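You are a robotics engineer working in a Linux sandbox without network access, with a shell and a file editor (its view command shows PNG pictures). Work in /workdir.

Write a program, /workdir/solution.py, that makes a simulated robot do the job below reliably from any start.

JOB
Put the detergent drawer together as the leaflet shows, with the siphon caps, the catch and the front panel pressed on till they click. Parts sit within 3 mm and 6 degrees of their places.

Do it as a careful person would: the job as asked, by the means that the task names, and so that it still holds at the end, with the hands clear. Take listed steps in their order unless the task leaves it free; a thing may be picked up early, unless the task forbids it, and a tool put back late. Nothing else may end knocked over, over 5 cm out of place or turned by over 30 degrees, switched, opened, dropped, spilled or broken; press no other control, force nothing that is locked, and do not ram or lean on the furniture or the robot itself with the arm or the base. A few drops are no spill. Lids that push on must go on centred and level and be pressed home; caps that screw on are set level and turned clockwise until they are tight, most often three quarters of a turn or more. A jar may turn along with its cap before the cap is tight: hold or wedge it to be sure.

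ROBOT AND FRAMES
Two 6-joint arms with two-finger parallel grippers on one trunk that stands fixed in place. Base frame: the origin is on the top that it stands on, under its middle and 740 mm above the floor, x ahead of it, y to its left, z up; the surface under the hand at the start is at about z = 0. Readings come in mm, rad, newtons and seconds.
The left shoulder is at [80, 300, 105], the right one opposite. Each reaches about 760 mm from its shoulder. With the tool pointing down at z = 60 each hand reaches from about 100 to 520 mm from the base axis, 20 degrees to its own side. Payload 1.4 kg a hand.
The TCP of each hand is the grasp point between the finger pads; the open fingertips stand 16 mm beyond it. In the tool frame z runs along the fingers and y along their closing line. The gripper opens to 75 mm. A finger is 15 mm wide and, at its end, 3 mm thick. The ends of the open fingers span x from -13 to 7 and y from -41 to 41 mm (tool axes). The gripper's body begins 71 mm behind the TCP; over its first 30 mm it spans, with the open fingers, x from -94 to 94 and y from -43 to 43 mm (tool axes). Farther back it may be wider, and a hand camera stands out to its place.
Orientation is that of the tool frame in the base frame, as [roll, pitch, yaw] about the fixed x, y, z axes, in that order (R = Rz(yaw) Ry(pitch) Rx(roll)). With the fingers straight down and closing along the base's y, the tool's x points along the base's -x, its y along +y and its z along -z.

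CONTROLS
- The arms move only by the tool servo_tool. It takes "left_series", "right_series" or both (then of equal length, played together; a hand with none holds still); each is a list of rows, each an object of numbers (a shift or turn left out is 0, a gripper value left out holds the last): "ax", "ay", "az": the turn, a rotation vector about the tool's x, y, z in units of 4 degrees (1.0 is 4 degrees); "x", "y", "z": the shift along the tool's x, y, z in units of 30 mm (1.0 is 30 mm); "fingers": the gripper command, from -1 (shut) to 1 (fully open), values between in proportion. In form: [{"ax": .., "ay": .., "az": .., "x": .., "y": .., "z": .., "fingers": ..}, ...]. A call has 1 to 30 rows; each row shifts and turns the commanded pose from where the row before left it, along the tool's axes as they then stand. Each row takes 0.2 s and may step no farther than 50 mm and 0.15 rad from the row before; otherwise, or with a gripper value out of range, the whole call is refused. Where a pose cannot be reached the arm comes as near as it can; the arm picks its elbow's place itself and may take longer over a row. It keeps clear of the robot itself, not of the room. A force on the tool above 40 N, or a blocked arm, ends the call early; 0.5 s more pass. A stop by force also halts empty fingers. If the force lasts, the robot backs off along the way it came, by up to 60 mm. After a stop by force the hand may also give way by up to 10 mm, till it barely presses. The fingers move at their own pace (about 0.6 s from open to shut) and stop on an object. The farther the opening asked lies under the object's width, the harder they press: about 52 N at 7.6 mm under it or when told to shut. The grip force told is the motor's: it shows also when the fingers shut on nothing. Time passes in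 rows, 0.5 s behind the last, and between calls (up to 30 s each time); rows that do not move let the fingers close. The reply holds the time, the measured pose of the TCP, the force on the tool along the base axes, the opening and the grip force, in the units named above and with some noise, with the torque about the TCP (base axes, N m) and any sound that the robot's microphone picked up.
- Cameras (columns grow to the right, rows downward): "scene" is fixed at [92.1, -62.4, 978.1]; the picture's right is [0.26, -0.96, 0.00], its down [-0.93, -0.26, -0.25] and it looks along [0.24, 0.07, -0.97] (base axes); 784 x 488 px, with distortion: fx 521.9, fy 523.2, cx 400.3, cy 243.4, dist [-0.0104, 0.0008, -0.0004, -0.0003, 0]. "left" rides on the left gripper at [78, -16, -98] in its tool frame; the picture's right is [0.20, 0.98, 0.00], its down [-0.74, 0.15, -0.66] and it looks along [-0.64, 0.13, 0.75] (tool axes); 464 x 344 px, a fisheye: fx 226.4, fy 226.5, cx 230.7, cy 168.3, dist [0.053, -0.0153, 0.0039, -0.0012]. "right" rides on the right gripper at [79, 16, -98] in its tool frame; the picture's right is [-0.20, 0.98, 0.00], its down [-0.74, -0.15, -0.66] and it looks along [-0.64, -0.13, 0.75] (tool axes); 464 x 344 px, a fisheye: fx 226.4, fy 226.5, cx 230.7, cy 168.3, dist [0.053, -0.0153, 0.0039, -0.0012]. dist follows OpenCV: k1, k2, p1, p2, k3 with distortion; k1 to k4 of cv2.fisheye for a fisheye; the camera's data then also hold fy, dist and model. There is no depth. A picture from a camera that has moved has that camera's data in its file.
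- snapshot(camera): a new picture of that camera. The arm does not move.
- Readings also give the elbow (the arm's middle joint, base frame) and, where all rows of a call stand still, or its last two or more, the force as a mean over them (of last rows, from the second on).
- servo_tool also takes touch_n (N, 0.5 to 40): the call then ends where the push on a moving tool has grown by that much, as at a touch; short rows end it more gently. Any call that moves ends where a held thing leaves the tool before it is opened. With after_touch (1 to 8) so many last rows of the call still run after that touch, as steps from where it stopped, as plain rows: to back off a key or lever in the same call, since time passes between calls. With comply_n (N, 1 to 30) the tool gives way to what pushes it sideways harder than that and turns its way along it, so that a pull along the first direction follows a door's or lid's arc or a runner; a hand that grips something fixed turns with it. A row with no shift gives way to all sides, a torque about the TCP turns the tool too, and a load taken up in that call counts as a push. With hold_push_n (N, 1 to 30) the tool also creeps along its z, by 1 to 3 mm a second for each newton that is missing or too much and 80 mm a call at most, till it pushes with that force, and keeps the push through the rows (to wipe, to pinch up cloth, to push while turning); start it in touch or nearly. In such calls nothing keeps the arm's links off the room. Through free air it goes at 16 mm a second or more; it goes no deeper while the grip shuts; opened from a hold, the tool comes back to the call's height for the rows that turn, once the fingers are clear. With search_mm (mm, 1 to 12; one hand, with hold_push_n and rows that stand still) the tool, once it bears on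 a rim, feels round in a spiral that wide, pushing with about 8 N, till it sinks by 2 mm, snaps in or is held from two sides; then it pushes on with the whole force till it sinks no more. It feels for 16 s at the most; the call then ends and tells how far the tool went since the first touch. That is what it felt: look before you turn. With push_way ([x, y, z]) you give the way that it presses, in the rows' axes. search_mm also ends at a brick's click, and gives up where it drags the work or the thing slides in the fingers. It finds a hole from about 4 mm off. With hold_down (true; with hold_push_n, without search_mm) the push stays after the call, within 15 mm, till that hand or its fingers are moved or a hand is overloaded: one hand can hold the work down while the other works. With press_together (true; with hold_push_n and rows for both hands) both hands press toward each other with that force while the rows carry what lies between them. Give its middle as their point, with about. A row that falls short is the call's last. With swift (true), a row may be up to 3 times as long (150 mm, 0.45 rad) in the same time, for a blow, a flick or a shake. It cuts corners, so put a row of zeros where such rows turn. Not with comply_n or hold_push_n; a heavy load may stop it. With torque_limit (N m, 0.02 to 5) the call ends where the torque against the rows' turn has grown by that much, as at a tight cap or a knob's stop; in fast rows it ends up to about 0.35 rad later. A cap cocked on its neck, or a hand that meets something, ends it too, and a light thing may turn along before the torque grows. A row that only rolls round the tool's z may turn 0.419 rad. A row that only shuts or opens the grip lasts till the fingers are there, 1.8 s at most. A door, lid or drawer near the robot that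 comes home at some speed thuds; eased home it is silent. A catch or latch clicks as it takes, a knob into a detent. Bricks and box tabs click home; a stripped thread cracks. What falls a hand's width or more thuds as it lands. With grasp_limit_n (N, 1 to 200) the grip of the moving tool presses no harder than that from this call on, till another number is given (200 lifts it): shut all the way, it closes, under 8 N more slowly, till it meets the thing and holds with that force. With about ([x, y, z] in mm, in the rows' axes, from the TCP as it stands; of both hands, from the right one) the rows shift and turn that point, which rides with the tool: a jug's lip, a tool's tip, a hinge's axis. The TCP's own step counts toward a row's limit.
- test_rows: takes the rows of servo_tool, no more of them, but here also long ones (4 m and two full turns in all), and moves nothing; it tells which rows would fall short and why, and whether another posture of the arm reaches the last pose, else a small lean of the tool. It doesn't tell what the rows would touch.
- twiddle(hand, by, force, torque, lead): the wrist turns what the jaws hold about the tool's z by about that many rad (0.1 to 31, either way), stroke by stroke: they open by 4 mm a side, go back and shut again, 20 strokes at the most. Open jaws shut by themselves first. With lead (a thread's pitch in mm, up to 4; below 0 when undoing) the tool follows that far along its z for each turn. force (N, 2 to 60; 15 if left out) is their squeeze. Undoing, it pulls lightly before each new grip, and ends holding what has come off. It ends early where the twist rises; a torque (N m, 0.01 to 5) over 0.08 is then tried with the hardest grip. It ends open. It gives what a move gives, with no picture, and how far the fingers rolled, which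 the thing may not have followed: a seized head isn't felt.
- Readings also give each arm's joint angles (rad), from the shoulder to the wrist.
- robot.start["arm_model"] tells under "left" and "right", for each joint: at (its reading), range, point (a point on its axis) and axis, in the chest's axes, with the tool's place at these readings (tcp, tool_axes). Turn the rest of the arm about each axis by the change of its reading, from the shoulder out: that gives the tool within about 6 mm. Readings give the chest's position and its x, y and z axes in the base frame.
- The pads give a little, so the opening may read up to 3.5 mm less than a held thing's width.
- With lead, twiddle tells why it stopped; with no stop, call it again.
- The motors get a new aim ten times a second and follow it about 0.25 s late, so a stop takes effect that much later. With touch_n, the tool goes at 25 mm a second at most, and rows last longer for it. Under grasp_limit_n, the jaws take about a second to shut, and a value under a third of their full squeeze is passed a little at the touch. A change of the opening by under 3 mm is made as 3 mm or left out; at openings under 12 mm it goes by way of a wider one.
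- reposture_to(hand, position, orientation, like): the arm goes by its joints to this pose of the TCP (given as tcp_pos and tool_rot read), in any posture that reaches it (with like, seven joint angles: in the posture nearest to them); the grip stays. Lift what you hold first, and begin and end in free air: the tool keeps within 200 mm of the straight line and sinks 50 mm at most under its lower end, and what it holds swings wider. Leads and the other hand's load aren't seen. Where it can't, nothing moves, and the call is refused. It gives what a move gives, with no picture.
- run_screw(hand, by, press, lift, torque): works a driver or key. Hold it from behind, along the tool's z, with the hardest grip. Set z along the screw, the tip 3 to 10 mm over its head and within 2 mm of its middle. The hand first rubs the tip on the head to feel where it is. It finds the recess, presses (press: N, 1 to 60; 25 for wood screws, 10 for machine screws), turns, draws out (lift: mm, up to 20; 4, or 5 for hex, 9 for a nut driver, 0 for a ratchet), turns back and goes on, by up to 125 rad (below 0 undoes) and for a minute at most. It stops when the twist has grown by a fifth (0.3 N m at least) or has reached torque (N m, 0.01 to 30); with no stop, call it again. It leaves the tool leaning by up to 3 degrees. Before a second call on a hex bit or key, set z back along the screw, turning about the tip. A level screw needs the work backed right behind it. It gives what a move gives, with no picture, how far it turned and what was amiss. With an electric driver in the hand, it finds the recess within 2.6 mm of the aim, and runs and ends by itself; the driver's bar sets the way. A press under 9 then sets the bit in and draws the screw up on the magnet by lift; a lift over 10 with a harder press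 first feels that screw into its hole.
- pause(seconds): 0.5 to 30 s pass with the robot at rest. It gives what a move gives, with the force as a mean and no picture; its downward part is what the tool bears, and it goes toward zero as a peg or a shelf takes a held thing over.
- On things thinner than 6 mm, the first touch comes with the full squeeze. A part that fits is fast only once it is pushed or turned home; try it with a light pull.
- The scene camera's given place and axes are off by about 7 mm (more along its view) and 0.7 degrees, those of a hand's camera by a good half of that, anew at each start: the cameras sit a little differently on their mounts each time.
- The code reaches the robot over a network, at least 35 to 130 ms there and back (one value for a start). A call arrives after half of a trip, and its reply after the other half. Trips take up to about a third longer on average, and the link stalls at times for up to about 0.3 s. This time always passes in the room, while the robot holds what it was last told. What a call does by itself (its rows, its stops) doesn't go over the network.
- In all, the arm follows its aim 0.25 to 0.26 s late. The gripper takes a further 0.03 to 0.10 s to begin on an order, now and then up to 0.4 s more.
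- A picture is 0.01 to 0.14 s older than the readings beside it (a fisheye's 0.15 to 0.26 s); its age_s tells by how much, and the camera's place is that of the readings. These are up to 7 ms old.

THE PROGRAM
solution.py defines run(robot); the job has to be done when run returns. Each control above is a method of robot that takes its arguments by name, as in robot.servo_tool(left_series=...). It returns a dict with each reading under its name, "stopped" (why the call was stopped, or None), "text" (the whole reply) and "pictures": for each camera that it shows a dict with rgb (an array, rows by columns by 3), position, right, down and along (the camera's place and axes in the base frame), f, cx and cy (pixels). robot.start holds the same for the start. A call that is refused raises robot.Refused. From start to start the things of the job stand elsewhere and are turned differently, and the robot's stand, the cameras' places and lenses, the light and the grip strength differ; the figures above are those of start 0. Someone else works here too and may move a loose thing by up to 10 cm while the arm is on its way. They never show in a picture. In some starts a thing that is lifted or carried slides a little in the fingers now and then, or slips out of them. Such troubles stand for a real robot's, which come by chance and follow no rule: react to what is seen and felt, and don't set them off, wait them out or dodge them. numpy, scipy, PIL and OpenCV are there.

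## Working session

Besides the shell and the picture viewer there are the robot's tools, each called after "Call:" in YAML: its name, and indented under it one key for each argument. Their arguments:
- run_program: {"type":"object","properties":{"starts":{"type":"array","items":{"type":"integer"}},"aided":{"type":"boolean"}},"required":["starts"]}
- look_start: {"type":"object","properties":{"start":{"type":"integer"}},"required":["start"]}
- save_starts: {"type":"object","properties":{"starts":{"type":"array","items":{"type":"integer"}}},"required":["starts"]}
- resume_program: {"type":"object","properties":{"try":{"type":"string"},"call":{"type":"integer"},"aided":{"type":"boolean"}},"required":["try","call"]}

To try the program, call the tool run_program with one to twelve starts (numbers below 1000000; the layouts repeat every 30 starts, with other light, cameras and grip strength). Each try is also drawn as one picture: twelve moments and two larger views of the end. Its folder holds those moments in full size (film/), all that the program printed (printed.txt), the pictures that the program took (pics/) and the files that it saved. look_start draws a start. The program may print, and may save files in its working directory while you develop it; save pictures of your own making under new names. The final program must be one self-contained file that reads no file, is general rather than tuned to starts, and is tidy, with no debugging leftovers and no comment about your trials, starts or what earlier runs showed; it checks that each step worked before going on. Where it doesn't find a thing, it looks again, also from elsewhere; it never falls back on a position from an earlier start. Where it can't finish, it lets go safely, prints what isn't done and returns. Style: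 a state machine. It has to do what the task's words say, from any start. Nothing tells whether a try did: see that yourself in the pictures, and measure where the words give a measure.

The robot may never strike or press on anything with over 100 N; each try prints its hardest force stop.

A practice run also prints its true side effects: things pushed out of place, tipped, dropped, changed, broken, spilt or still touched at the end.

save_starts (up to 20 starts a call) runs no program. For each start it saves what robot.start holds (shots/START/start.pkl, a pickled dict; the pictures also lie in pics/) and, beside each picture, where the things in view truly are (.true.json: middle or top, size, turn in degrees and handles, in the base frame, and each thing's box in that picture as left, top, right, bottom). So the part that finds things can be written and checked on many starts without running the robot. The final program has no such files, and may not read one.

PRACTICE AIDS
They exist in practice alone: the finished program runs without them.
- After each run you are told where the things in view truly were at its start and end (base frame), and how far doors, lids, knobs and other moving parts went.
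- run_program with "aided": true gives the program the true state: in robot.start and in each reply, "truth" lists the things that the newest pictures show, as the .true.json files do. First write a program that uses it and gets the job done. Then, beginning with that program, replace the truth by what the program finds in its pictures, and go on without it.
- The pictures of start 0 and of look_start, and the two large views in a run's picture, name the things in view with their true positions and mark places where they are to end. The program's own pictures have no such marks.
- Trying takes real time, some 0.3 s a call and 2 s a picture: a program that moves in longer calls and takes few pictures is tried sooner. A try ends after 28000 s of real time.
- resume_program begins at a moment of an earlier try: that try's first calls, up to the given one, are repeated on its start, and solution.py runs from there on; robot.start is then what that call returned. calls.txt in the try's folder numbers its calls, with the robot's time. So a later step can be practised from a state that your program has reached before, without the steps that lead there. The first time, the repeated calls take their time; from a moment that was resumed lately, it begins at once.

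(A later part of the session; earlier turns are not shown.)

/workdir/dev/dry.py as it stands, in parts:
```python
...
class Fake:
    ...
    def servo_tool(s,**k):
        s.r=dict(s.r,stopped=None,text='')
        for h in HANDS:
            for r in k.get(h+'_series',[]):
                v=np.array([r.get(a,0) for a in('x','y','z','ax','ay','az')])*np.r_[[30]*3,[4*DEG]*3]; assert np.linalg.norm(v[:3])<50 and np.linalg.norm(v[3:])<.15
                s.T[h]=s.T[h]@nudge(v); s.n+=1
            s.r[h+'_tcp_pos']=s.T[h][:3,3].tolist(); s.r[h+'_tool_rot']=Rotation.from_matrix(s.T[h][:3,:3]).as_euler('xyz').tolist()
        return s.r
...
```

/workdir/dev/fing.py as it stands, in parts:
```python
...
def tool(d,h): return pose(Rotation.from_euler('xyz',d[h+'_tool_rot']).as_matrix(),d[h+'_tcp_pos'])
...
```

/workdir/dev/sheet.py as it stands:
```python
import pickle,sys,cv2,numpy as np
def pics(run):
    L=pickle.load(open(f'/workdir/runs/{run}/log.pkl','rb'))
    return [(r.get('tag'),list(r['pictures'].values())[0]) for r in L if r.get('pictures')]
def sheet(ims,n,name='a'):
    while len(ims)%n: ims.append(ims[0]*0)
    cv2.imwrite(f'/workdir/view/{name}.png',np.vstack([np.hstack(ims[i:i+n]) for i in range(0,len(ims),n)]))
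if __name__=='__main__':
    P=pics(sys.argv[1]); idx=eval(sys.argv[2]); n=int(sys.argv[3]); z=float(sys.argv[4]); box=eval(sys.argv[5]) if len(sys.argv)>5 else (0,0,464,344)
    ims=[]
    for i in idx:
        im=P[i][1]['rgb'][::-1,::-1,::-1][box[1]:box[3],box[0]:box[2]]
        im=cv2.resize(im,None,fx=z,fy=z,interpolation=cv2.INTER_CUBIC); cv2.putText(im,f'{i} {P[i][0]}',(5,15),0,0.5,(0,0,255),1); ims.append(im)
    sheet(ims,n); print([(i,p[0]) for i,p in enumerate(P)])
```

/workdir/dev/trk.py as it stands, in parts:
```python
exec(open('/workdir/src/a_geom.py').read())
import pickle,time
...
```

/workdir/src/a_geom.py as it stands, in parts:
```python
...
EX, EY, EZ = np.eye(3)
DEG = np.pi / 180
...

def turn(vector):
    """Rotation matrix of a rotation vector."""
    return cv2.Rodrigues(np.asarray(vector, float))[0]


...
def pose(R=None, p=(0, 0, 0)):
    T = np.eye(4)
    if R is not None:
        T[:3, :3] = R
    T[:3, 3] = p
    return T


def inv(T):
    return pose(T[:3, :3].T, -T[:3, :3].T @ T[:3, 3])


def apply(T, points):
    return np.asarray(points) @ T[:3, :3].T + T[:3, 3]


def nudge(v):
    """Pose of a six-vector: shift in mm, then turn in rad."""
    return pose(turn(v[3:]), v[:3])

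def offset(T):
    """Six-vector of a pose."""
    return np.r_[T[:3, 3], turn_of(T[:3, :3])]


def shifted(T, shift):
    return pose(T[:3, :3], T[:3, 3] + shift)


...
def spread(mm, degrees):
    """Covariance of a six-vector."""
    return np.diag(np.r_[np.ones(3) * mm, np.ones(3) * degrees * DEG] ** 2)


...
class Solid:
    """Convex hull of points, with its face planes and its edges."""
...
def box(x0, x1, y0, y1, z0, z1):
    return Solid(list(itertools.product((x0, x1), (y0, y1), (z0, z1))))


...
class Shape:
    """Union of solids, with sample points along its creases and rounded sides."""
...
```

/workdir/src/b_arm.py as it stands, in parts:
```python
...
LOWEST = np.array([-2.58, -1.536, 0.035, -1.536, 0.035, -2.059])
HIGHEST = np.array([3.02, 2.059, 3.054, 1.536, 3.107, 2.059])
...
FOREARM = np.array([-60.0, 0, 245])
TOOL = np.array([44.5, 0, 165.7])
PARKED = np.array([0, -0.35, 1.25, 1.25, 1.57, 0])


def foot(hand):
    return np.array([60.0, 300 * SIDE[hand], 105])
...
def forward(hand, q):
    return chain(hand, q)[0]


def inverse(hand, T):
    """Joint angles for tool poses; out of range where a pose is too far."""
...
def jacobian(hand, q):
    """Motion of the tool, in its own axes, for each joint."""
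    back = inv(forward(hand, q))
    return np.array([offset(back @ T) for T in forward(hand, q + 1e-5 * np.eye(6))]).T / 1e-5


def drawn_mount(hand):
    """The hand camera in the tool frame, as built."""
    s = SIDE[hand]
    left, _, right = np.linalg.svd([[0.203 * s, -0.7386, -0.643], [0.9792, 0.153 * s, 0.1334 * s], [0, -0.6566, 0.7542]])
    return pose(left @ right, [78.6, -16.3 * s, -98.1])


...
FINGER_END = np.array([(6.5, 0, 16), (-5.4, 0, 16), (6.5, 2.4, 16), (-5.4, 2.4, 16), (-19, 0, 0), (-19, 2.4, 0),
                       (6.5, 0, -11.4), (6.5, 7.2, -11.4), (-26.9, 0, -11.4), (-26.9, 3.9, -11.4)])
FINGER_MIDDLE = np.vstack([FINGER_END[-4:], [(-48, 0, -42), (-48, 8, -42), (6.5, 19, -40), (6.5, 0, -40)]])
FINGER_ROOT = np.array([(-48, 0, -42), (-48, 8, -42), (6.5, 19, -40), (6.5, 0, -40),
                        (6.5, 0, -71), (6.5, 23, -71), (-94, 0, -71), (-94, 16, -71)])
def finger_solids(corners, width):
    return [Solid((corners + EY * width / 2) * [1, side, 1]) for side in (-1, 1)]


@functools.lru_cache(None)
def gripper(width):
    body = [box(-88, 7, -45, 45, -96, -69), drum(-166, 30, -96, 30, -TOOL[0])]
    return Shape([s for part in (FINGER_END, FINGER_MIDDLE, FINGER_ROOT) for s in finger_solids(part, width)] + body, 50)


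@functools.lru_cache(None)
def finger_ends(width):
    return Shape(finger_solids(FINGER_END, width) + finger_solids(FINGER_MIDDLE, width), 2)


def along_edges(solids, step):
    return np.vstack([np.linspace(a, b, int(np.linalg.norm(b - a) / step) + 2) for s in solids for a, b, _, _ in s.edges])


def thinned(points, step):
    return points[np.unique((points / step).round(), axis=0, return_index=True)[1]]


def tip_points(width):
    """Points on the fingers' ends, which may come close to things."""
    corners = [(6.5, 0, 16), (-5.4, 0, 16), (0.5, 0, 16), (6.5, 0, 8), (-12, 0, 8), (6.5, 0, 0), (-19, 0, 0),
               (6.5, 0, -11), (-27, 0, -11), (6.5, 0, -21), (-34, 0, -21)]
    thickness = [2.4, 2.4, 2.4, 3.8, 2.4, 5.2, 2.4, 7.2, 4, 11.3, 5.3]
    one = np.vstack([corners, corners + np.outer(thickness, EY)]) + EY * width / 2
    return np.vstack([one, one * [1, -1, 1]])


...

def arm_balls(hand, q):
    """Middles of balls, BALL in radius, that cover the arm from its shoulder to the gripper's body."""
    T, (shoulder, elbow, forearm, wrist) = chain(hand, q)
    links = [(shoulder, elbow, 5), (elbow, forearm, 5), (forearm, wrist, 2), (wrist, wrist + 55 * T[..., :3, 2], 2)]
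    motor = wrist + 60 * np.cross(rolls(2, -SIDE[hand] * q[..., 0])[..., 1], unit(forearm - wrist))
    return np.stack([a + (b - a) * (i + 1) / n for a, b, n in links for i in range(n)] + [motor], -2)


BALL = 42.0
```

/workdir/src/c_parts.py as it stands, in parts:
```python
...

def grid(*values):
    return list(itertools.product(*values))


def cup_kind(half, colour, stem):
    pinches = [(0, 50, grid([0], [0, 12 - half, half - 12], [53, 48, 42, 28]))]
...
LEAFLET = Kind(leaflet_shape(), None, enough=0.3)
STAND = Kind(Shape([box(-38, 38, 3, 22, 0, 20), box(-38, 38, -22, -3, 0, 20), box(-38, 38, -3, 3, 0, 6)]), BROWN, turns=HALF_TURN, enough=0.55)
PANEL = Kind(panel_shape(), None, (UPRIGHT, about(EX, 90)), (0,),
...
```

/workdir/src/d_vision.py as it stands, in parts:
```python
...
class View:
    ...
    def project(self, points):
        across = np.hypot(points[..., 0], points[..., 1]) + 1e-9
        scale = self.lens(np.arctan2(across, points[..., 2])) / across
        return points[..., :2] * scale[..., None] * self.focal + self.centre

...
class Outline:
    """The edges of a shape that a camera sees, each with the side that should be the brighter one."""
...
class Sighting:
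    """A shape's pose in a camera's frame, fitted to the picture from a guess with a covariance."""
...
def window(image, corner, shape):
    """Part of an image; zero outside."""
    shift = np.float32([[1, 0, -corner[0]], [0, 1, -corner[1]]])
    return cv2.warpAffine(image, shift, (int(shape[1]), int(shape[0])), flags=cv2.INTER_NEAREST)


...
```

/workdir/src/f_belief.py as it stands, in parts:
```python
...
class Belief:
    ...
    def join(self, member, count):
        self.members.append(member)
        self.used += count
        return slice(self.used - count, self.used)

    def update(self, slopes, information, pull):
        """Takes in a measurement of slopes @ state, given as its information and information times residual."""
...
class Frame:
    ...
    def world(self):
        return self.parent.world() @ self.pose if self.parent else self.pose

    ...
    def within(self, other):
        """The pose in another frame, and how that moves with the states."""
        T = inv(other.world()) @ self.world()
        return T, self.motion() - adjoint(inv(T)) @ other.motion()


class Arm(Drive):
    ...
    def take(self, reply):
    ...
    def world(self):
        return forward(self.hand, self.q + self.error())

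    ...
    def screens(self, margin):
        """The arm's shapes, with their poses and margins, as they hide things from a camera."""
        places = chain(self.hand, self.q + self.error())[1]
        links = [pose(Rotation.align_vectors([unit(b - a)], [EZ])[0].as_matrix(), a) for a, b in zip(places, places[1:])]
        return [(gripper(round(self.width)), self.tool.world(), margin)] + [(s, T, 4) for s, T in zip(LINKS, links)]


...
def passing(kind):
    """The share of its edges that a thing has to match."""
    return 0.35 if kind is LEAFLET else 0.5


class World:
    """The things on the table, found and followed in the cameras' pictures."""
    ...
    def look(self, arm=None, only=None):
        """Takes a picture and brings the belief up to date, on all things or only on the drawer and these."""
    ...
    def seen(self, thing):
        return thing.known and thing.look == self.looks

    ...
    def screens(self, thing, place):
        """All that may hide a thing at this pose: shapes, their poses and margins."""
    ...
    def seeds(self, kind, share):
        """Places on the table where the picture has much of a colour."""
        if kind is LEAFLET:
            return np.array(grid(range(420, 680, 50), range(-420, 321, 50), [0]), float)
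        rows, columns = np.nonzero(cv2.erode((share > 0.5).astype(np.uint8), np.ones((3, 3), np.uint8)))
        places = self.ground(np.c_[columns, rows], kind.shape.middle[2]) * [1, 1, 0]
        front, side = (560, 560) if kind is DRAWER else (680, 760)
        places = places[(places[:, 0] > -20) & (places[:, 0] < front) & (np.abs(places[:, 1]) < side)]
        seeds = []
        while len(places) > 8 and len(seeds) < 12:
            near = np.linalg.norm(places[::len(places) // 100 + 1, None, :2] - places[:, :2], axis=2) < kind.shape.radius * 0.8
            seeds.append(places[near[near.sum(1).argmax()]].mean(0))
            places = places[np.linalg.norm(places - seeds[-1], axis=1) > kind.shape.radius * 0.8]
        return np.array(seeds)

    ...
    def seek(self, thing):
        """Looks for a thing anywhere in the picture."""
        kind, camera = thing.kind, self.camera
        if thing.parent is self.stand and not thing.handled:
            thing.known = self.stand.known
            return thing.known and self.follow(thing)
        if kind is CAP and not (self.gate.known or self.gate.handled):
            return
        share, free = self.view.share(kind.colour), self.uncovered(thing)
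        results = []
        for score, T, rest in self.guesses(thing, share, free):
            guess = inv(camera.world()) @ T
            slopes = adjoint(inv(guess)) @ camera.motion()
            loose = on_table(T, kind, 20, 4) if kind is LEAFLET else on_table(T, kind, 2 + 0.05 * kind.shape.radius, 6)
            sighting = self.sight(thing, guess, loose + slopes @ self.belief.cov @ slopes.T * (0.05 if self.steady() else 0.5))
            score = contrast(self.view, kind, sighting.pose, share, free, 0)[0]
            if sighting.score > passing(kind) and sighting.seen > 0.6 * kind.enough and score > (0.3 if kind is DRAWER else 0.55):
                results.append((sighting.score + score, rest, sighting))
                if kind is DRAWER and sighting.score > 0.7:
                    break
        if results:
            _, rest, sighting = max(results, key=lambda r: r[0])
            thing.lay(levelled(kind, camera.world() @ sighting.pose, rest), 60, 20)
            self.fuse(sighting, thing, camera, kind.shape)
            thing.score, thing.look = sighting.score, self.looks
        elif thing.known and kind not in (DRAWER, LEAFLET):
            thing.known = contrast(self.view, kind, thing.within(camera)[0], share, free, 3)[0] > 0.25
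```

```bash
cd /workdir/dev; cat vis.py models.py; python3 - <<'E'
p='../src/f_belief.py'; s=open(p).read()
s=s.replace("sighting.seen > 0.6 * kind.enough and score > (0.3 if kind is DRAWER else 0.55):","sighting.seen > 0.5 and score > (0.3 if kind in (DRAWER, LEAFLET) else 0.55):")
s=s.replace('''    return 0.35 if kind is LEAFLET else 0.5
''','''    return 0.45 if kind in (DRAWER, STAND) else 0.5
''')
s=s.replace("range(420, 680, 50), range(-420, 321, 50)","range(430, 680, 60), range(-420, 321, 60)")
open(p,'w').write(s)
E
cat > p4.py <<'E'
from lib import *
ims=[]
for run,i in(('009_start43',2),('009_start37',2),('009_start37',4),('009_start30',2),('009_start30',3),('009_start37',3)):
    L=pickle.load(open(f'/workdir/runs/{run}/log.pkl','rb'))
    class R:
        start=L[0]['reply']
        def snapshot(s,camera): return cur['reply']
    W=World(R())
    for k in(4,5,1,i):
        cur=L[k]
        for a in W.arms:
            T=forward(a.hand,cur['q'][a.hand]); a.take({a.hand+'_tool_rot':Rotation.from_matrix(T[:3,:3]).as_euler('xyz'),a.hand+'_tcp_pos':T[:3,3],a.hand+'_gripper_width':75})
        W.look({a.hand:a for a in W.arms}.get(cur['kind']),only=[W.stand,W.gate])
    v=W.view; T=W.stand.within(W.camera)[0]; c=v.project(apply(T,[0,0,25.])); z=6; c0=(c-45).astype(int)
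    im=cv2.resize(window(v.rgb[:,:,::-1].copy(),c0,(90,90)),None,fx=z,fy=z,interpolation=cv2.INTER_CUBIC)
    for t in(W.stand,W.gate):
        o=Outline(v,t.kind.shape,t.kind.colour,t.within(W.camera)[0],EZ,[(a,inv(W.camera.world())@b,c) for a,b,c in W.screens(t,t.world())])
        for u in o.uv: cv2.circle(im,tuple(int(a) for a in((u-c0+.5)*z-.5)),1,(0,255,0) if W.seen(t) else (0,0,255),-1)
    ims.append(im); print(W.stand.score,W.gate.score,offset(W.gate.pose)*[1,1,1,57,57,57])
sheet(ims,3)
E
timeout 300 python3 p4.py
```

```text
import pickle,time,sys,json
for f in('src/a_geom.py','src/d_vision.py','dev/models.py'): exec(open('/workdir/'+f).read())
from sheet import pics,sheet
def draw(view,sg,z=4,crop=True,size=None):
    im=cv2.resize(view.rgb[:,:,::-1],None,fx=z,fy=z,interpolation=cv2.INTER_CUBIC); o=sg.outline; uv=o.slopes(sg.pose)[0]
    for u,m,sn in zip(uv,sg.match,o.signed): cv2.circle(im,tuple(int(v) for v in((u+.5)*z-.5)*16),14,(0,255,0) if m>.3 else (0,0,255) if sn else (255,0,255),-1,cv2.LINE_AA,4)
    if crop:
        c=(uv.min(0)+uv.max(0))/2*z; r=int(np.ptp(uv,axis=0).max()*z*.6+10); im=cv2.getRectSubPix(im,(2*r,2*r),tuple(map(float,c))); im=cv2.resize(im,(size or 400,)*2,interpolation=cv2.INTER_AREA)
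    return im[::-1,::-1].copy() if view.fisheye else im
from scipy.spatial import cKDTree
PINK,YELLOW,GREEN,BLUE,ORANGE,BROWN=(-16,.27),(48.5,.68),(137,.33),(-146,.6),(26.5,.82),(31,.4)
def nodark(v):
    m=((v.light<0.45*v.level+22)&(v.strength<0.13)).astype(np.uint8); m=cv2.morphologyEx(m,cv2.MORPH_OPEN,np.ones((3,3),np.uint8)); n,l=cv2.connectedComponents(m)
    m=np.isin(l,[k for k in np.unique(l[-3]) if k]).astype(np.uint8); v.usable&=1-cv2.dilate(m,np.ones((7,7),np.uint8)); return v
def camcov(T,mm,deg): A=adjoint(inv(T)); return A@spread(mm,deg)@A.T
def bundle(make,par,obs,colour,fixed=(),iters=4):
    "obs: [view,T,up]"
    names=[k for k in par if k not in fixed]; par=dict(par)
    for it in range(iters):
        S=make(par); H=np.eye(len(names))*0.05; b=np.zeros(len(names)); tot=n=0; D=[]
        for k in names:
            S2=make({**par,k:par[k]+1e-3}); d,j=cKDTree(S2.point).query(S.point); D.append((S2.point[j]-S.point)/1e-3*(d<0.01)[:,None])
        tree=cKDTree(S.point); out=[]
        for o in obs:
            sg=Sighting(o[0],S,colour,o[1],spread(.4,.5),o[2]); sg=Sighting(o[0],S,colour,sg.pose,spread(.4,.5),o[2]); o[1]=sg.pose; out.append(sg)
            j=tree.query(sg.outline.point)[1]; J=sg.slopes; w=sg.match*sg.outline.weight; r=np.clip(sg.gap,-5,5); A=np.array([(d[j]*J[:,:3]).sum(1) for d in D]).T
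            Hp=np.linalg.inv((J.T*w)@J+np.linalg.inv(spread(30,8))); C=(A.T*w)@J
            H+=(A.T*w)@A-C@Hp@C.T; b+=(A.T*w)@r-C@Hp@((J.T*w)@r); tot+=(w*r**2).sum(); n+=w.sum()
            o[1]=o[1]@nudge(Hp@((J.T*w)@r))
        d=np.linalg.solve(H,b)
        for j,k in enumerate(names): par[k]+=d[j]
    sd=np.sqrt(np.diag(np.linalg.inv(H)))*0.3
    print('rms',np.sqrt(tot/n).round(3),' '.join(f'{k}={par[k]:.2f}({sd[j]:.2f})' for j,k in enumerate(names)),[round(s.score,2) for s in out])
    return par,out
def m_cup(p):
    w,l,t,h=p['w'],p['l'],p['t'],p['h']
    S=[box(-w,-w+t,-l,l,0,h),box(w-t,w,-l,l,0,h),box(-w+t,w-t,-l,-l+t,0,h),box(-w+t,w-t,l-t,l,0,h),box(-w+t,w-t,-l+t,l-t,0,2.5)]
    if 'r' in p: S+=[drum(2.5,p['r'],p['s0'],p['r']),drum(p['s0'],p['r'],p['s1'],p['r1'])]
    return Shape(S)
def m_gate(p): return Shape([box(-p['w'],p['w'],-p['t'],p['t'],0,p['h']),box(-p['gw'],p['gw'],-p['gt'],p['gt'],p['g0'],p['g1'])])
def m_stand(p): return Shape([box(-p['w'],p['w'],p['s'],p['l'],0,p['h']),box(-p['w'],p['w'],-p['l'],-p['s'],0,p['h']),box(-p['w'],p['w'],-p['s'],p['s'],0,6)])
def m_cap(p): return Shape([drum(0,p['r0'],p['z1'],p['r1']),drum(p['z1'],p['r1'],p['f0'],p['r2']),drum(p['f0'],p['rf'],p['f1'],p['rf']),drum(p['f1'],p['rk'],p['h'],p['rk'])])
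def m_catch(p): return Shape([box(-p['w'],p['w'],-p['l'],p['l'],0,p['h'])]+[box(-p['rw'],p['rw'],k*p['sp']-p['rt'],k*p['sp']+p['rt'],p['h'],p['h1']) for k in(-1.5,-.5,.5,1.5)])
def m_panel(p):
    c=p.get('c',0); w,t,h=p['w'],p['t'],p['h']
    if c: slab=Solid([(sx*(w-c*(k!=0)),-t/2+sy*(t/2-c*(k!=1)),h/2+sz*(h/2-c*(k!=2))) for sx in(-1,1) for sy in(-1,1) for sz in(-1,1) for k in range(3)])
    else: slab=box(-w,w,-t,0,0,h)
    S=[slab,box(-p['rw'],p['rw'],0,p['ry'],p['r0'],p['r1'])]
    for s in(-1,1): S+=[box(s*p['a1'],s*p['a2'],0,p['y1'],p['z0'],p['z1']),box(s*p['a0'],s*p['a1'],p['y0'],p['y1'],p['z0'],p['z1'])]
    return Shape(S)
def m_drawer():
    S=[box(-72,72,-120,-116.6,0,46),box(-65,65,-116.6,-100.5,0,46),box(-65,-62.5,-100.5,120,0,46),box(62.5,65,-100.5,120,0,46),box(-62.5,62.5,117.5,120,0,46),box(-62.5,62.5,-100.5,117.5,0,3),
       box(3.5,10.5,-100.5,117.5,0,46),box(10.5,62.5,-22.5,-4.3,0,46),box(10.5,62.5,57.7,65.9,0,46),box(-62.5,3.5,-52.5,-49.4,0,46),box(-62.5,-55.5,-100.5,-52.5,0,46),box(-3.5,3.5,-100.5,-52.5,0,46),
       box(23.1,25.6,73.8,110.5,0,46),box(47.3,49.9,73.8,110.5,0,46),box(25.6,47.3,73.8,76.4,0,46),box(25.6,47.3,108,110.5,0,46)]
    for y in(-0.3,7.9,59.9,68.2):
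        for x in(-62.5,-1.5): S.append(box(x,x+5,y,y+2.55,0,46))
    return Shape(S)
0.4832881123405886 0.8319152554329876 [ 1.38 -0.97  6.03 -1.84  0.01  0.27]
0.47546099659242447 0.7592796641643199 [-0.52 -1.53  6.08 -2.95 -0.03  0.76]
0.5685019885856502 0.7416531885498638 [-1.1  -1.45  6.   -3.41 -0.16  1.01]
0.5083257006893394 0.5850378937331164 [ 1.36 -0.27  5.96 -0.57  0.03  0.09]
0.5506590585777088 0.7992103616855449 [-0.07 -0.43  5.97 -1.57 -0.04  0.15]
0.64575063702474 0.726630167621119 [-1.23 -1.15  5.97 -3.37 -0.12  0.87]
```

View /workdir/view/a.png

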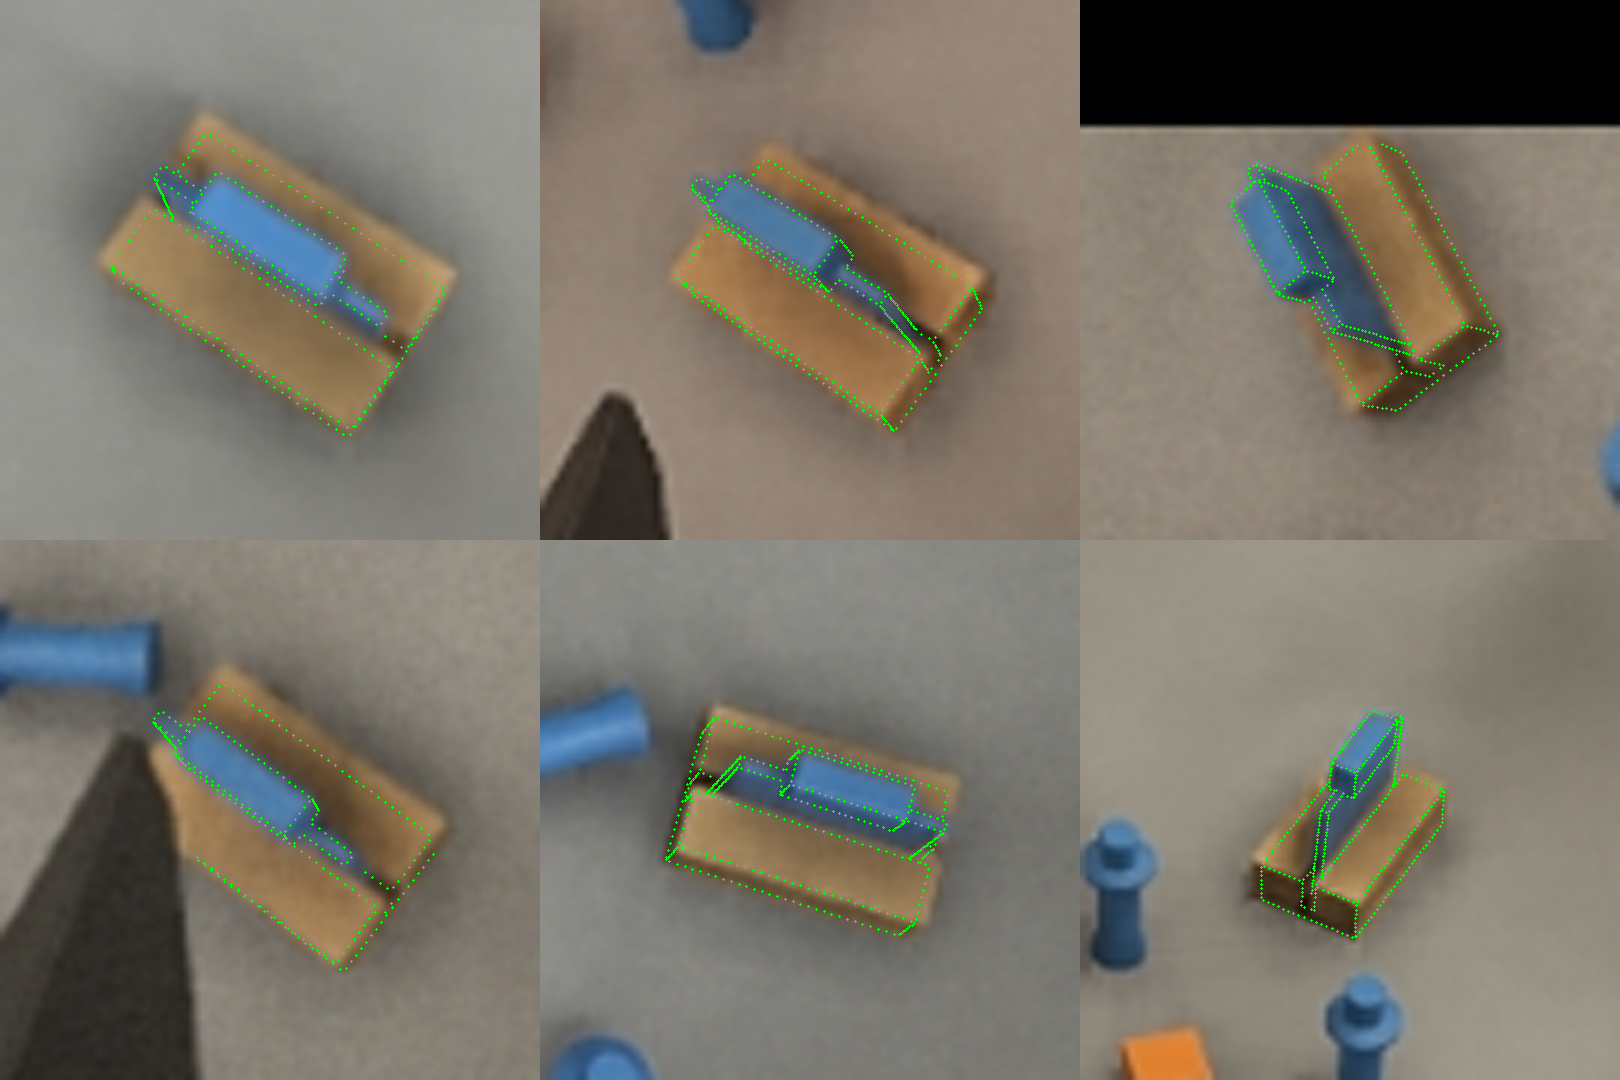

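```bash
cd /workdir/dev; cat > p5.py <<'E'
from lib import *
O=[]
for run,i in(('009_start43',2),('009_start37',2),('009_start37',4),('009_start30',2),('009_start30',3),('009_start37',3)):
    L=pickle.load(open(f'/workdir/runs/{run}/log.pkl','rb'))
    class R:
        start=L[0]['reply']
        def snapshot(s,camera): return cur['reply']
    W=World(R())
    for k in(4,5,1,i):
        cur=L[k]
        for a in W.arms:
            T=forward(a.hand,cur['q'][a.hand]); a.take({a.hand+'_tool_rot':Rotation.from_matrix(T[:3,:3]).as_euler('xyz'),a.hand+'_tcp_pos':T[:3,3],a.hand+'_gripper_width':75})
        W.look({a.hand:a for a in W.arms}.get(cur['kind']),only=[W.stand,W.gate])
    O.append((W.view,W.stand.within(W.camera)[0],[(a,inv(W.camera.world())@b,c) for a,b,c in W.screens(W.stand,W.stand.world())]))
res=[]
for w,l,h in grid((39,40,41),(23.5,24.5,25.5),(20,22,24)):
    S=Shape([box(-w,w,2.5,l,0,h),box(-w,w,-l,-2.5,0,h),box(-w,w,-2.5,2.5,0,6)])
    res.append((np.mean([Sighting(v,S,BROWN,T,spread([1.5,1.5,.3],[.2,.2,1.5]),EZ,sc).score for v,T,sc in O]),w,l,h))
print(sorted(res)[-6:])
E
timeout 300 python3 p5.py
```

```text
[(np.float64(0.8041863185144095), 39, 24.5, 24), (np.float64(0.8069533637437547), 39, 25.5, 20), (np.float64(0.8142920145233701), 40, 24.5, 20), (np.float64(0.8187647871593705), 39, 24.5, 22), (np.float64(0.8305535419434652), 40, 24.5, 22), (np.float64(0.830880255223645), 40, 25.5, 20)]
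```

```bash
cd /workdir/dev; sed -i 's/box(-38, 38, 3, 22, 0, 20), box(-38, 38, -22, -3, 0, 20), box(-38, 38, -3, 3, 0, 6)/box(-40, 40, 2.5, 25, 0, 21), box(-40, 40, -25, -2.5, 0, 21), box(-40, 40, -2.5, 2.5, 0, 6)/' ../src/c_parts.py; cat x5.py; cat a1.py; tail -30 ../runs/011_start30/printed.txt | cut -c1-900; head -20 ../runs/011_start30/calls.txt | cut -c1-200
```

```text
def run(robot):
    x=X(robot); out=[]
    home=np.array([0,-0.2,1.3,1.2,1.57,0])
    goq(x,'right',home); h='right'
    def jq(qs,tag,still=1):
        rows=[]
        for q in qs:
            P=fk(h,q); rows+=x.rows(*x.cmd[h],*P,step=48,astep=0.145); x.cmd[h]=P
        x.servo(h,rows+[{}]*still); r=x.last
        out.append(dict(tag=tag,cmd=np.array(qs[-1]),q=joints(r,h),qi=ik(h,*x.pose(h)),F=np.array(r.get(h+'_mean force',r[h+'_contact_force'])),M=np.array(r[h+'_moment']),t=r['time_s']))
    rng=np.random.default_rng(0)
    for name,p,R in(('A',[300,-60,110],down(0.7)),('B',[500,-60,120],Rz(0.5)@Ry(-0.6)@down())):
        q0=ik(h,np.array(p,float),R); goq(x,h,q0)
        s=np.sign(ik(h,np.array(p,float)-[0,0,5],R)-q0); s[s==0]=1; print(name,q0.round(2),s)
        back=np.array([.03,.07,.06,.04,.025,.035])*s
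        for n in (1,3,6):
            for i in range(7):
                q=q0+rng.normal(size=6)*0.004
                jq([q-back,q-back]+[q-back*(1-(k+1)/n) for k in range(n)],(name,'rep',n))
        q=q0-back; jq([q],(name,'back'))
        for i in range(26): q=q+s*np.array([.002,.005,.004,.003,.002,.002]); jq([q],(name,'creep'),0)
        for i in range(26): q=q-s*np.array([.002,.005,.004,.003,.002,.002]); jq([q],(name,'creepback'),0)
    pickle.dump(out,open('out.pkl','wb'))
import pickle
for f in('a_geom','b_arm'): exec(open(f'/workdir/src/{f}.py').read())
np.set_printoptions(linewidth=200,suppress=True,precision=2)
from scipy.optimize import least_squares
def worldJ(h,q):
    T=forward(h,q); J=jacobian(h,q); R=T[:3,:3]; return np.vstack([R@J[:3]/1000,R@J[3:]])
def grav(h,q):
    "torques of unit masses: gripper, forearm"
    def U(q):
        T,(s,e,f,w)=chain(h,q); return np.array([apply(T,[-35,0,-100])[2],(e[2]+f[2])/2+.3*w[2]])/1000*9.81
    return np.array([(U(q+1e-5*d)-U(q))/1e-5 for d in np.eye(6)])
for run in('011_start30','011_start60'):
    L=pickle.load(open(f'/workdir/runs/{run}/log.pkl','rb')); h='left'; F=[r for r in L if r['h']==h and r['tag']=='free']; print(run,len(F)); T0=forward(h,L[0]['aim'])
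    G=np.array([grav(h,r['aim']) for r in F]); W=np.array([r['way'] for r in F]); Q=np.array([r['q'] for r in F])
    def true(x,a): return inverse(h,T0@nudge(x[:6]*np.r_[1,1,1,1e-3,1e-3,1e-3])@inv(T0)@forward(h,a))
    def res(x,use):
        A=true(x,np.array([r['aim'] for r in F])); return (A-Q)*1000-x[6:12]-W*x[12:18]-use*(G[...,0]*x[18:24]+W*np.abs(G[...,0])*x[24:30])
    for use in(0,1):
        o=least_squares(lambda x:np.r_[res(x,use).ravel(),x*.02],np.zeros(30)); x=o.x; print('use',use,'rms',res(x,use).std(0),'\n E',x[:6],'c',x[6:12],'play',x[12:18],'\n g',x[18:24],'gplay',x[24:])
    print(' nominal start',(T0@nudge(x[:6]*np.r_[1,1,1,1e-3,1e-3,1e-3]))[:3].round(3).ravel())
    X=[];Y=[]
    for r in L:
        if r['h']==h and r['tag'] in('free','press'):
            X.append(true(x,r['aim'])-r['q']); Y.append(worldJ(h,r['q']).T@-np.r_[r['reply']['left_contact_force'],r['reply']['left_moment']])
            if r['tag']=='press': print('  ',(X[-1]*1000).round(),Y[-1])
    X=np.array(X);Y=np.array(Y)
    for j in range(6): p=np.polyfit(X[:,j],Y[:,j],1); print(' K',j,p,(Y[:,j]-np.polyval(p,X[:,j])).std().round(2),end=';')
    print()
right_moment: [0.05, 0.1, 0.05]
right_gripper_width: 74.9
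right_finger_force: 0.0
right_joint angles: [-0.003, -0.363, 0.0, 1.211, 1.265, 1.574, 0.0]
right_elbow: [-14.1, -300.1, 352.0]
left joints allow a turn about the tool's z of: [2.443, -1.745]
chest position: [0.1, -0.0, 105.0]
chest axes: [[1.0, 0.0, 0.0003], [0.0, 1.0, 0.0005], [-0.0003, -0.0005, 1.0]]
time_s: 63.0
left_tcp_pos: [327.9, 518.3, 15.4]
left_tool_rot: [2.566, -0.012, -2.426]
left_contact_force: [7.6, -4.1, 27.9]
left_mean force: [7.59, -4.23, 27.77]
left_moment: [-0.23, 0.01, 0.21]
left_gripper_width: 0.0
left_finger_force: 35.7
left_joint angles: [-0.461, 0.653, 0.0, 1.513, 1.148, 2.124, 0.298]
left_elbow: [221.0, 380.1, 314.9]
right_tcp_pos: [313.9, -301.7, 396.9]
right_tool_rot: [-3.138, 1.028, 3.136]
right_contact_force: [-0.7, -0.4, -0.8]
right_mean force: [-0.5, 0.06, -1.25]
right_moment: [0.06, 0.09, 0.03]
right_gripper_width: 74.9
right_finger_force: 0.0
right_joint angles: [-0.003, -0.363, 0.0, 1.211, 1.264, 1.574, 0.0]
right_elbow: [-14.1, -300.1, 352.0]
left joints allow a turn about the tool's z of: [2.443, -1.745]
chest position: [0.1, -0.0, 105.0]
chest axes: [[1.0, 0.0, 0.0003], [0.0, 1.0, 0.0005], [-0.0003, -0.0005, 1.0]]
1 2.4 s servo_tool
2 4.9 s servo_tool
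3 6.7 s servo_tool
4 9.2 s servo_tool
5 10.8 s servo_tool
6 13.3 s servo_tool
7 16.3 s servo_tool
8 18.6 s servo_tool
9 21.9 s servo_tool
10 24.6 s servo_tool
11 26.0 s servo_tool
12 27.1 s servo_tool
13 28.3 s servo_tool
14 29.5 s servo_tool
15 30.8 s servo_tool
16 32.3 s servo_tool
17 35.0 s servo_tool
18 36.4 s servo_tool
19 37.5 s servo_tool
20 38.7 s servo_tool
```

```bash
cd /workdir; cat > src/e_motion.py <<'E'
# ---------------------------------------------------------------- moving an arm

SAG = np.array([-1.5, -2.5, 10, -2.5, -1.5, -1.5]) / 1000  # rad by which the joints rest off their aim
PLAY = np.array([7.5, 25.5, 19.5, 12.5, 12.5, 12.5]) / 1000  # rad that friction keeps them short of it
RUN_UP = np.array([14, 16, 16, 14, 10, 12]) / 1000
STIFFNESS = np.array([80, 80, 80, 10, 10, 10]) * 1000.0  # N mm per rad


class Halted(Exception):
    """A move ended early."""


def row_between(a, b):
    step = offset(inv(a) @ b) / np.r_[[30] * 3, [4 * DEG] * 3]
    return dict(zip(("x", "y", "z", "ax", "ay", "az"), step.tolist()))


class Drive:
    """Moves an arm along joint paths, leading each joint by the play that its friction gives it."""

    def __init__(self, robot, hand):
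        self.robot, self.hand = robot, hand
        self.take(robot.start)
        self.aim, self.aim_known = self.q.copy(), True
        self.lead, self.way = -SAG, np.zeros(6)
        self.heard = ""

    def take(self, reply):
        self.reply = reply
        R = Rotation.from_euler("xyz", reply[self.hand + "_tool_rot"]).as_matrix()
        self.q = inverse(self.hand, pose(R, reply[self.hand + "_tcp_pos"]))
        self.width = reply[self.hand + "_gripper_width"]

    def send(self, rows, **options):
        for i in range(0, len(rows), 30):
            self.take(self.robot.servo_tool(**{self.hand + "_series": rows[i:i + 30]}, **options))
            text = self.reply["text"]
            self.heard += " ".join(line for line in text.lower().splitlines() if "sound" in line)
            if options or self.reply["stopped"] or "out of reach" in text or "would meet" in text:
                self.aim, self.aim_known, self.way = self.q - SAG, False, np.zeros(6)
                if not options:
                    raise Halted(self.reply["stopped"] or "the arm fell short")

    def play(self, aims, width=None):
        """Takes the aim through these joint angles, each in a row of its own or in several."""
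        rows = []
        for aim in np.clip(aims, LOWEST + 0.01, HIGHEST - 0.01):
            count, excess = 0, 2
            while excess > 1:
                count = max(count + 1, int(count * excess))
                poses = forward(self.hand, np.linspace(self.aim, aim, count + 1))
                steps = np.array([offset(inv(a) @ b) for a, b in zip(poses, poses[1:])])
                excess = max(np.linalg.norm(steps[:, :3], axis=1).max() / 45, np.linalg.norm(steps[:, 3:], axis=1).max() / 0.145)
            rows += [row_between(a, b) for a, b in zip(poses, poses[1:])]
            self.aim = aim
        if width is not None:
            rows[0].update(grip_row(width))
        self.send(rows + [{}])

    def reset_aim(self):
        """In free air, makes the aim a known one again."""
        T = forward(self.hand, self.q - SAG)
        self.take(self.robot.reposture_to(hand=self.hand, position=T[:3, 3].tolist(), like=self.reply[self.hand + "_joint angles"],
                                          orientation=Rotation.from_matrix(T[:3, :3]).as_euler("xyz").tolist()))
        self.aim, self.aim_known, self.lead = inverse(self.hand, T), True, -SAG

    def follow(self, path, width=None):
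        """Goes through joint angles, taking up the play where a joint turns back."""
        aims, before = [], self.q
        for q in path:
            way = np.where(np.abs(q - before) > 0.001, np.sign(q - before), self.way)
            if not aims and np.abs(q - before).max() < 0.05:
                aims.append(before + self.lead + way * PLAY * 0.8)
            self.lead = (self.lead + SAG) * np.exp(-np.linalg.norm(q - before) / 0.6) - SAG
            aims.append(q + self.lead + way * PLAY * 0.8)
            self.way, before = way, q
        self.play(aims, width)

    def approach(self, q, way, width=None):
        """Comes slowly to these angles, each joint turning its given way, so that it can be done alike again."""
        start = q - way * RUN_UP
        ahead = self.lead + way * PLAY
        self.play([start + self.lead - way * PLAY] * 2 + list(np.linspace(start, q, 6) + ahead), width)
        self.lead, self.way = self.lead + np.clip(q - self.q, -0.03, 0.03), way

    def glide(self, path):
        """Goes on through joint angles with the lead that the last approach found."""
        self.play(np.asarray(path) + self.lead + self.way * PLAY)

    def bending(self, point, force):
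        """How far the aim has to lie ahead for this force, in the tool's axes, at this point of the tool."""
        return jacobian(self.hand, self.q).T @ np.r_[force, np.cross(point, force)] / STIFFNESS

    def fingers(self, width):
        self.send([grip_row(width), {}])


def grip_row(width):
    return {"fingers": float(np.clip(width / 37.6 - 1, -1, 1))}


E
python3 - <<'E'
p='/workdir/src/b_arm.py'; s=open(p).read()
a=s.index("def tip_points(width):"); b=s.index("def arm_balls")
s=s[:a]+'''@functools.lru_cache(None)
def tip_points(width):
    """Points on the fingers' ends, which may come close to things."""
    points = thinned(along_edges(finger_solids(FINGER_END, width) + finger_solids(FINGER_MIDDLE, width), 3), 2.5)
    return points[(points[:, 2] > -24) & (np.abs(points[:, 2] + 11.4) > 1)]


@functools.lru_cache(None)
def body_points(hand, width):
    """Points on the rest of the gripper and on its camera."""
    fingers = thinned(along_edges(finger_solids(FINGER_MIDDLE, width) + finger_solids(FINGER_ROOT, width), 12), 10)
    plate = grid((-88, -64, -40, -16, 7), (-45, -22, 0, 22, 45), (-96, -71))
    camera = drawn_mount(hand)[:3, 3] + grid((-14, 2, 18), (-16, 0, 16), (-20, 14))
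    stalk = np.linspace((0, 0, -105), drawn_mount(hand)[:3, 3] - 7 * EZ, 6)
    return np.vstack([fingers[fingers[:, 2] < -28], plate, camera, stalk])


'''+s[b:]
s=s.replace('''TOOL = np.array([44.5, 0, 165.7])
''','''TOOL = np.array([44.5, 0, 165.7])
PAD = np.array([-2.0, 0, 8])
BALL = 42.0
OPEN = 75
''').replace("\n\nBALL = 42.0\n\n\n","\n\n")
open(p,'w').write(s)
p='/workdir/src/c_parts.py'; s=open(p).read()
s=s.replace('''def grid(*values):
    return list(itertools.product(*values))


''','')
open(p,'w').write(s)
p='/workdir/src/a_geom.py'; s=open(p).read()
s=s.replace('''def turn(vector):''','''def grid(*values):
    return list(itertools.product(*values))


def turn(vector):''').replace("Solid(list(itertools.product((x0, x1), (y0, y1), (z0, z1))))","Solid(grid((x0, x1), (y0, y1), (z0, z1)))")
s=s.replace('''    return np.asarray(points) @ T[:3, :3].T + T[:3, 3]
''','''    return np.asarray(points) @ T[:3, :3].T + T[:3, 3]


def apply_each(poses, points):
    return points @ poses[..., :3, :3].swapaxes(-1, -2) + poses[..., None, :3, 3]
''')
s=s.replace('''    return pose(T[:3, :3], T[:3, 3] + shift)
''','''    return pose(None, shift) @ T
''')
open(p,'w').write(s)
E
tail -12 src/b_arm.py; cd dev; python3 - <<'E'
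from lib import *
for n,q in dict(park=PARKED,A=[-0.70,-0.25,1.95,1.2,0.7,1.8],B=[0.63,0,1.4,1.3,1.32,1.45]).items():
    q=np.array(q); T=forward('left',q); P=apply(T,np.vstack([tip_points(75),body_points('left',75)])); print(n,T[:3,3],T[:3,2],P.min(0),P.max(0),arm_balls('left',q).max(0))
print(len(tip_points(20)),len(body_points('left',20)))
E
```

```text
    stalk = np.linspace((0, 0, -105), drawn_mount(hand)[:3, 3] - 7 * EZ, 6)
    return np.vstack([fingers[fingers[:, 2] < -28], plate, camera, stalk])


def arm_balls(hand, q):
    """Middles of balls, BALL in radius, that cover the arm from its shoulder to the gripper's body."""
    T, (shoulder, elbow, forearm, wrist) = chain(hand, q)
    links = [(shoulder, elbow, 5), (elbow, forearm, 5), (forearm, wrist, 2), (wrist, wrist + 55 * T[..., :3, 2], 2)]
    motor = wrist + 60 * np.cross(rolls(2, -SIDE[hand] * q[..., 0])[..., 1], unit(forearm - wrist))
    return np.stack([a + (b - a) * (i + 1) / n for a, b, n in links for i in range(n)] + [motor], -2)


park [320.34 299.87 383.84] [ 0.84 -0.   -0.55] [168.61 239.42 349.03] [336.71 360.42 510.06] [252.05 300.   562.  ]
A [351.23 343.09 247.83] [ 0.61 -0.49 -0.63] [224.46 302.54 215.71] [390.2  463.2  398.89] [275.18 481.24 388.73]
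B [286.85  30.75 265.37] [ 0.19 -0.44 -0.88] [193.35 -14.63 232.43] [377.57 158.39 399.92] [332.39 288.22 469.77]
174 184
```

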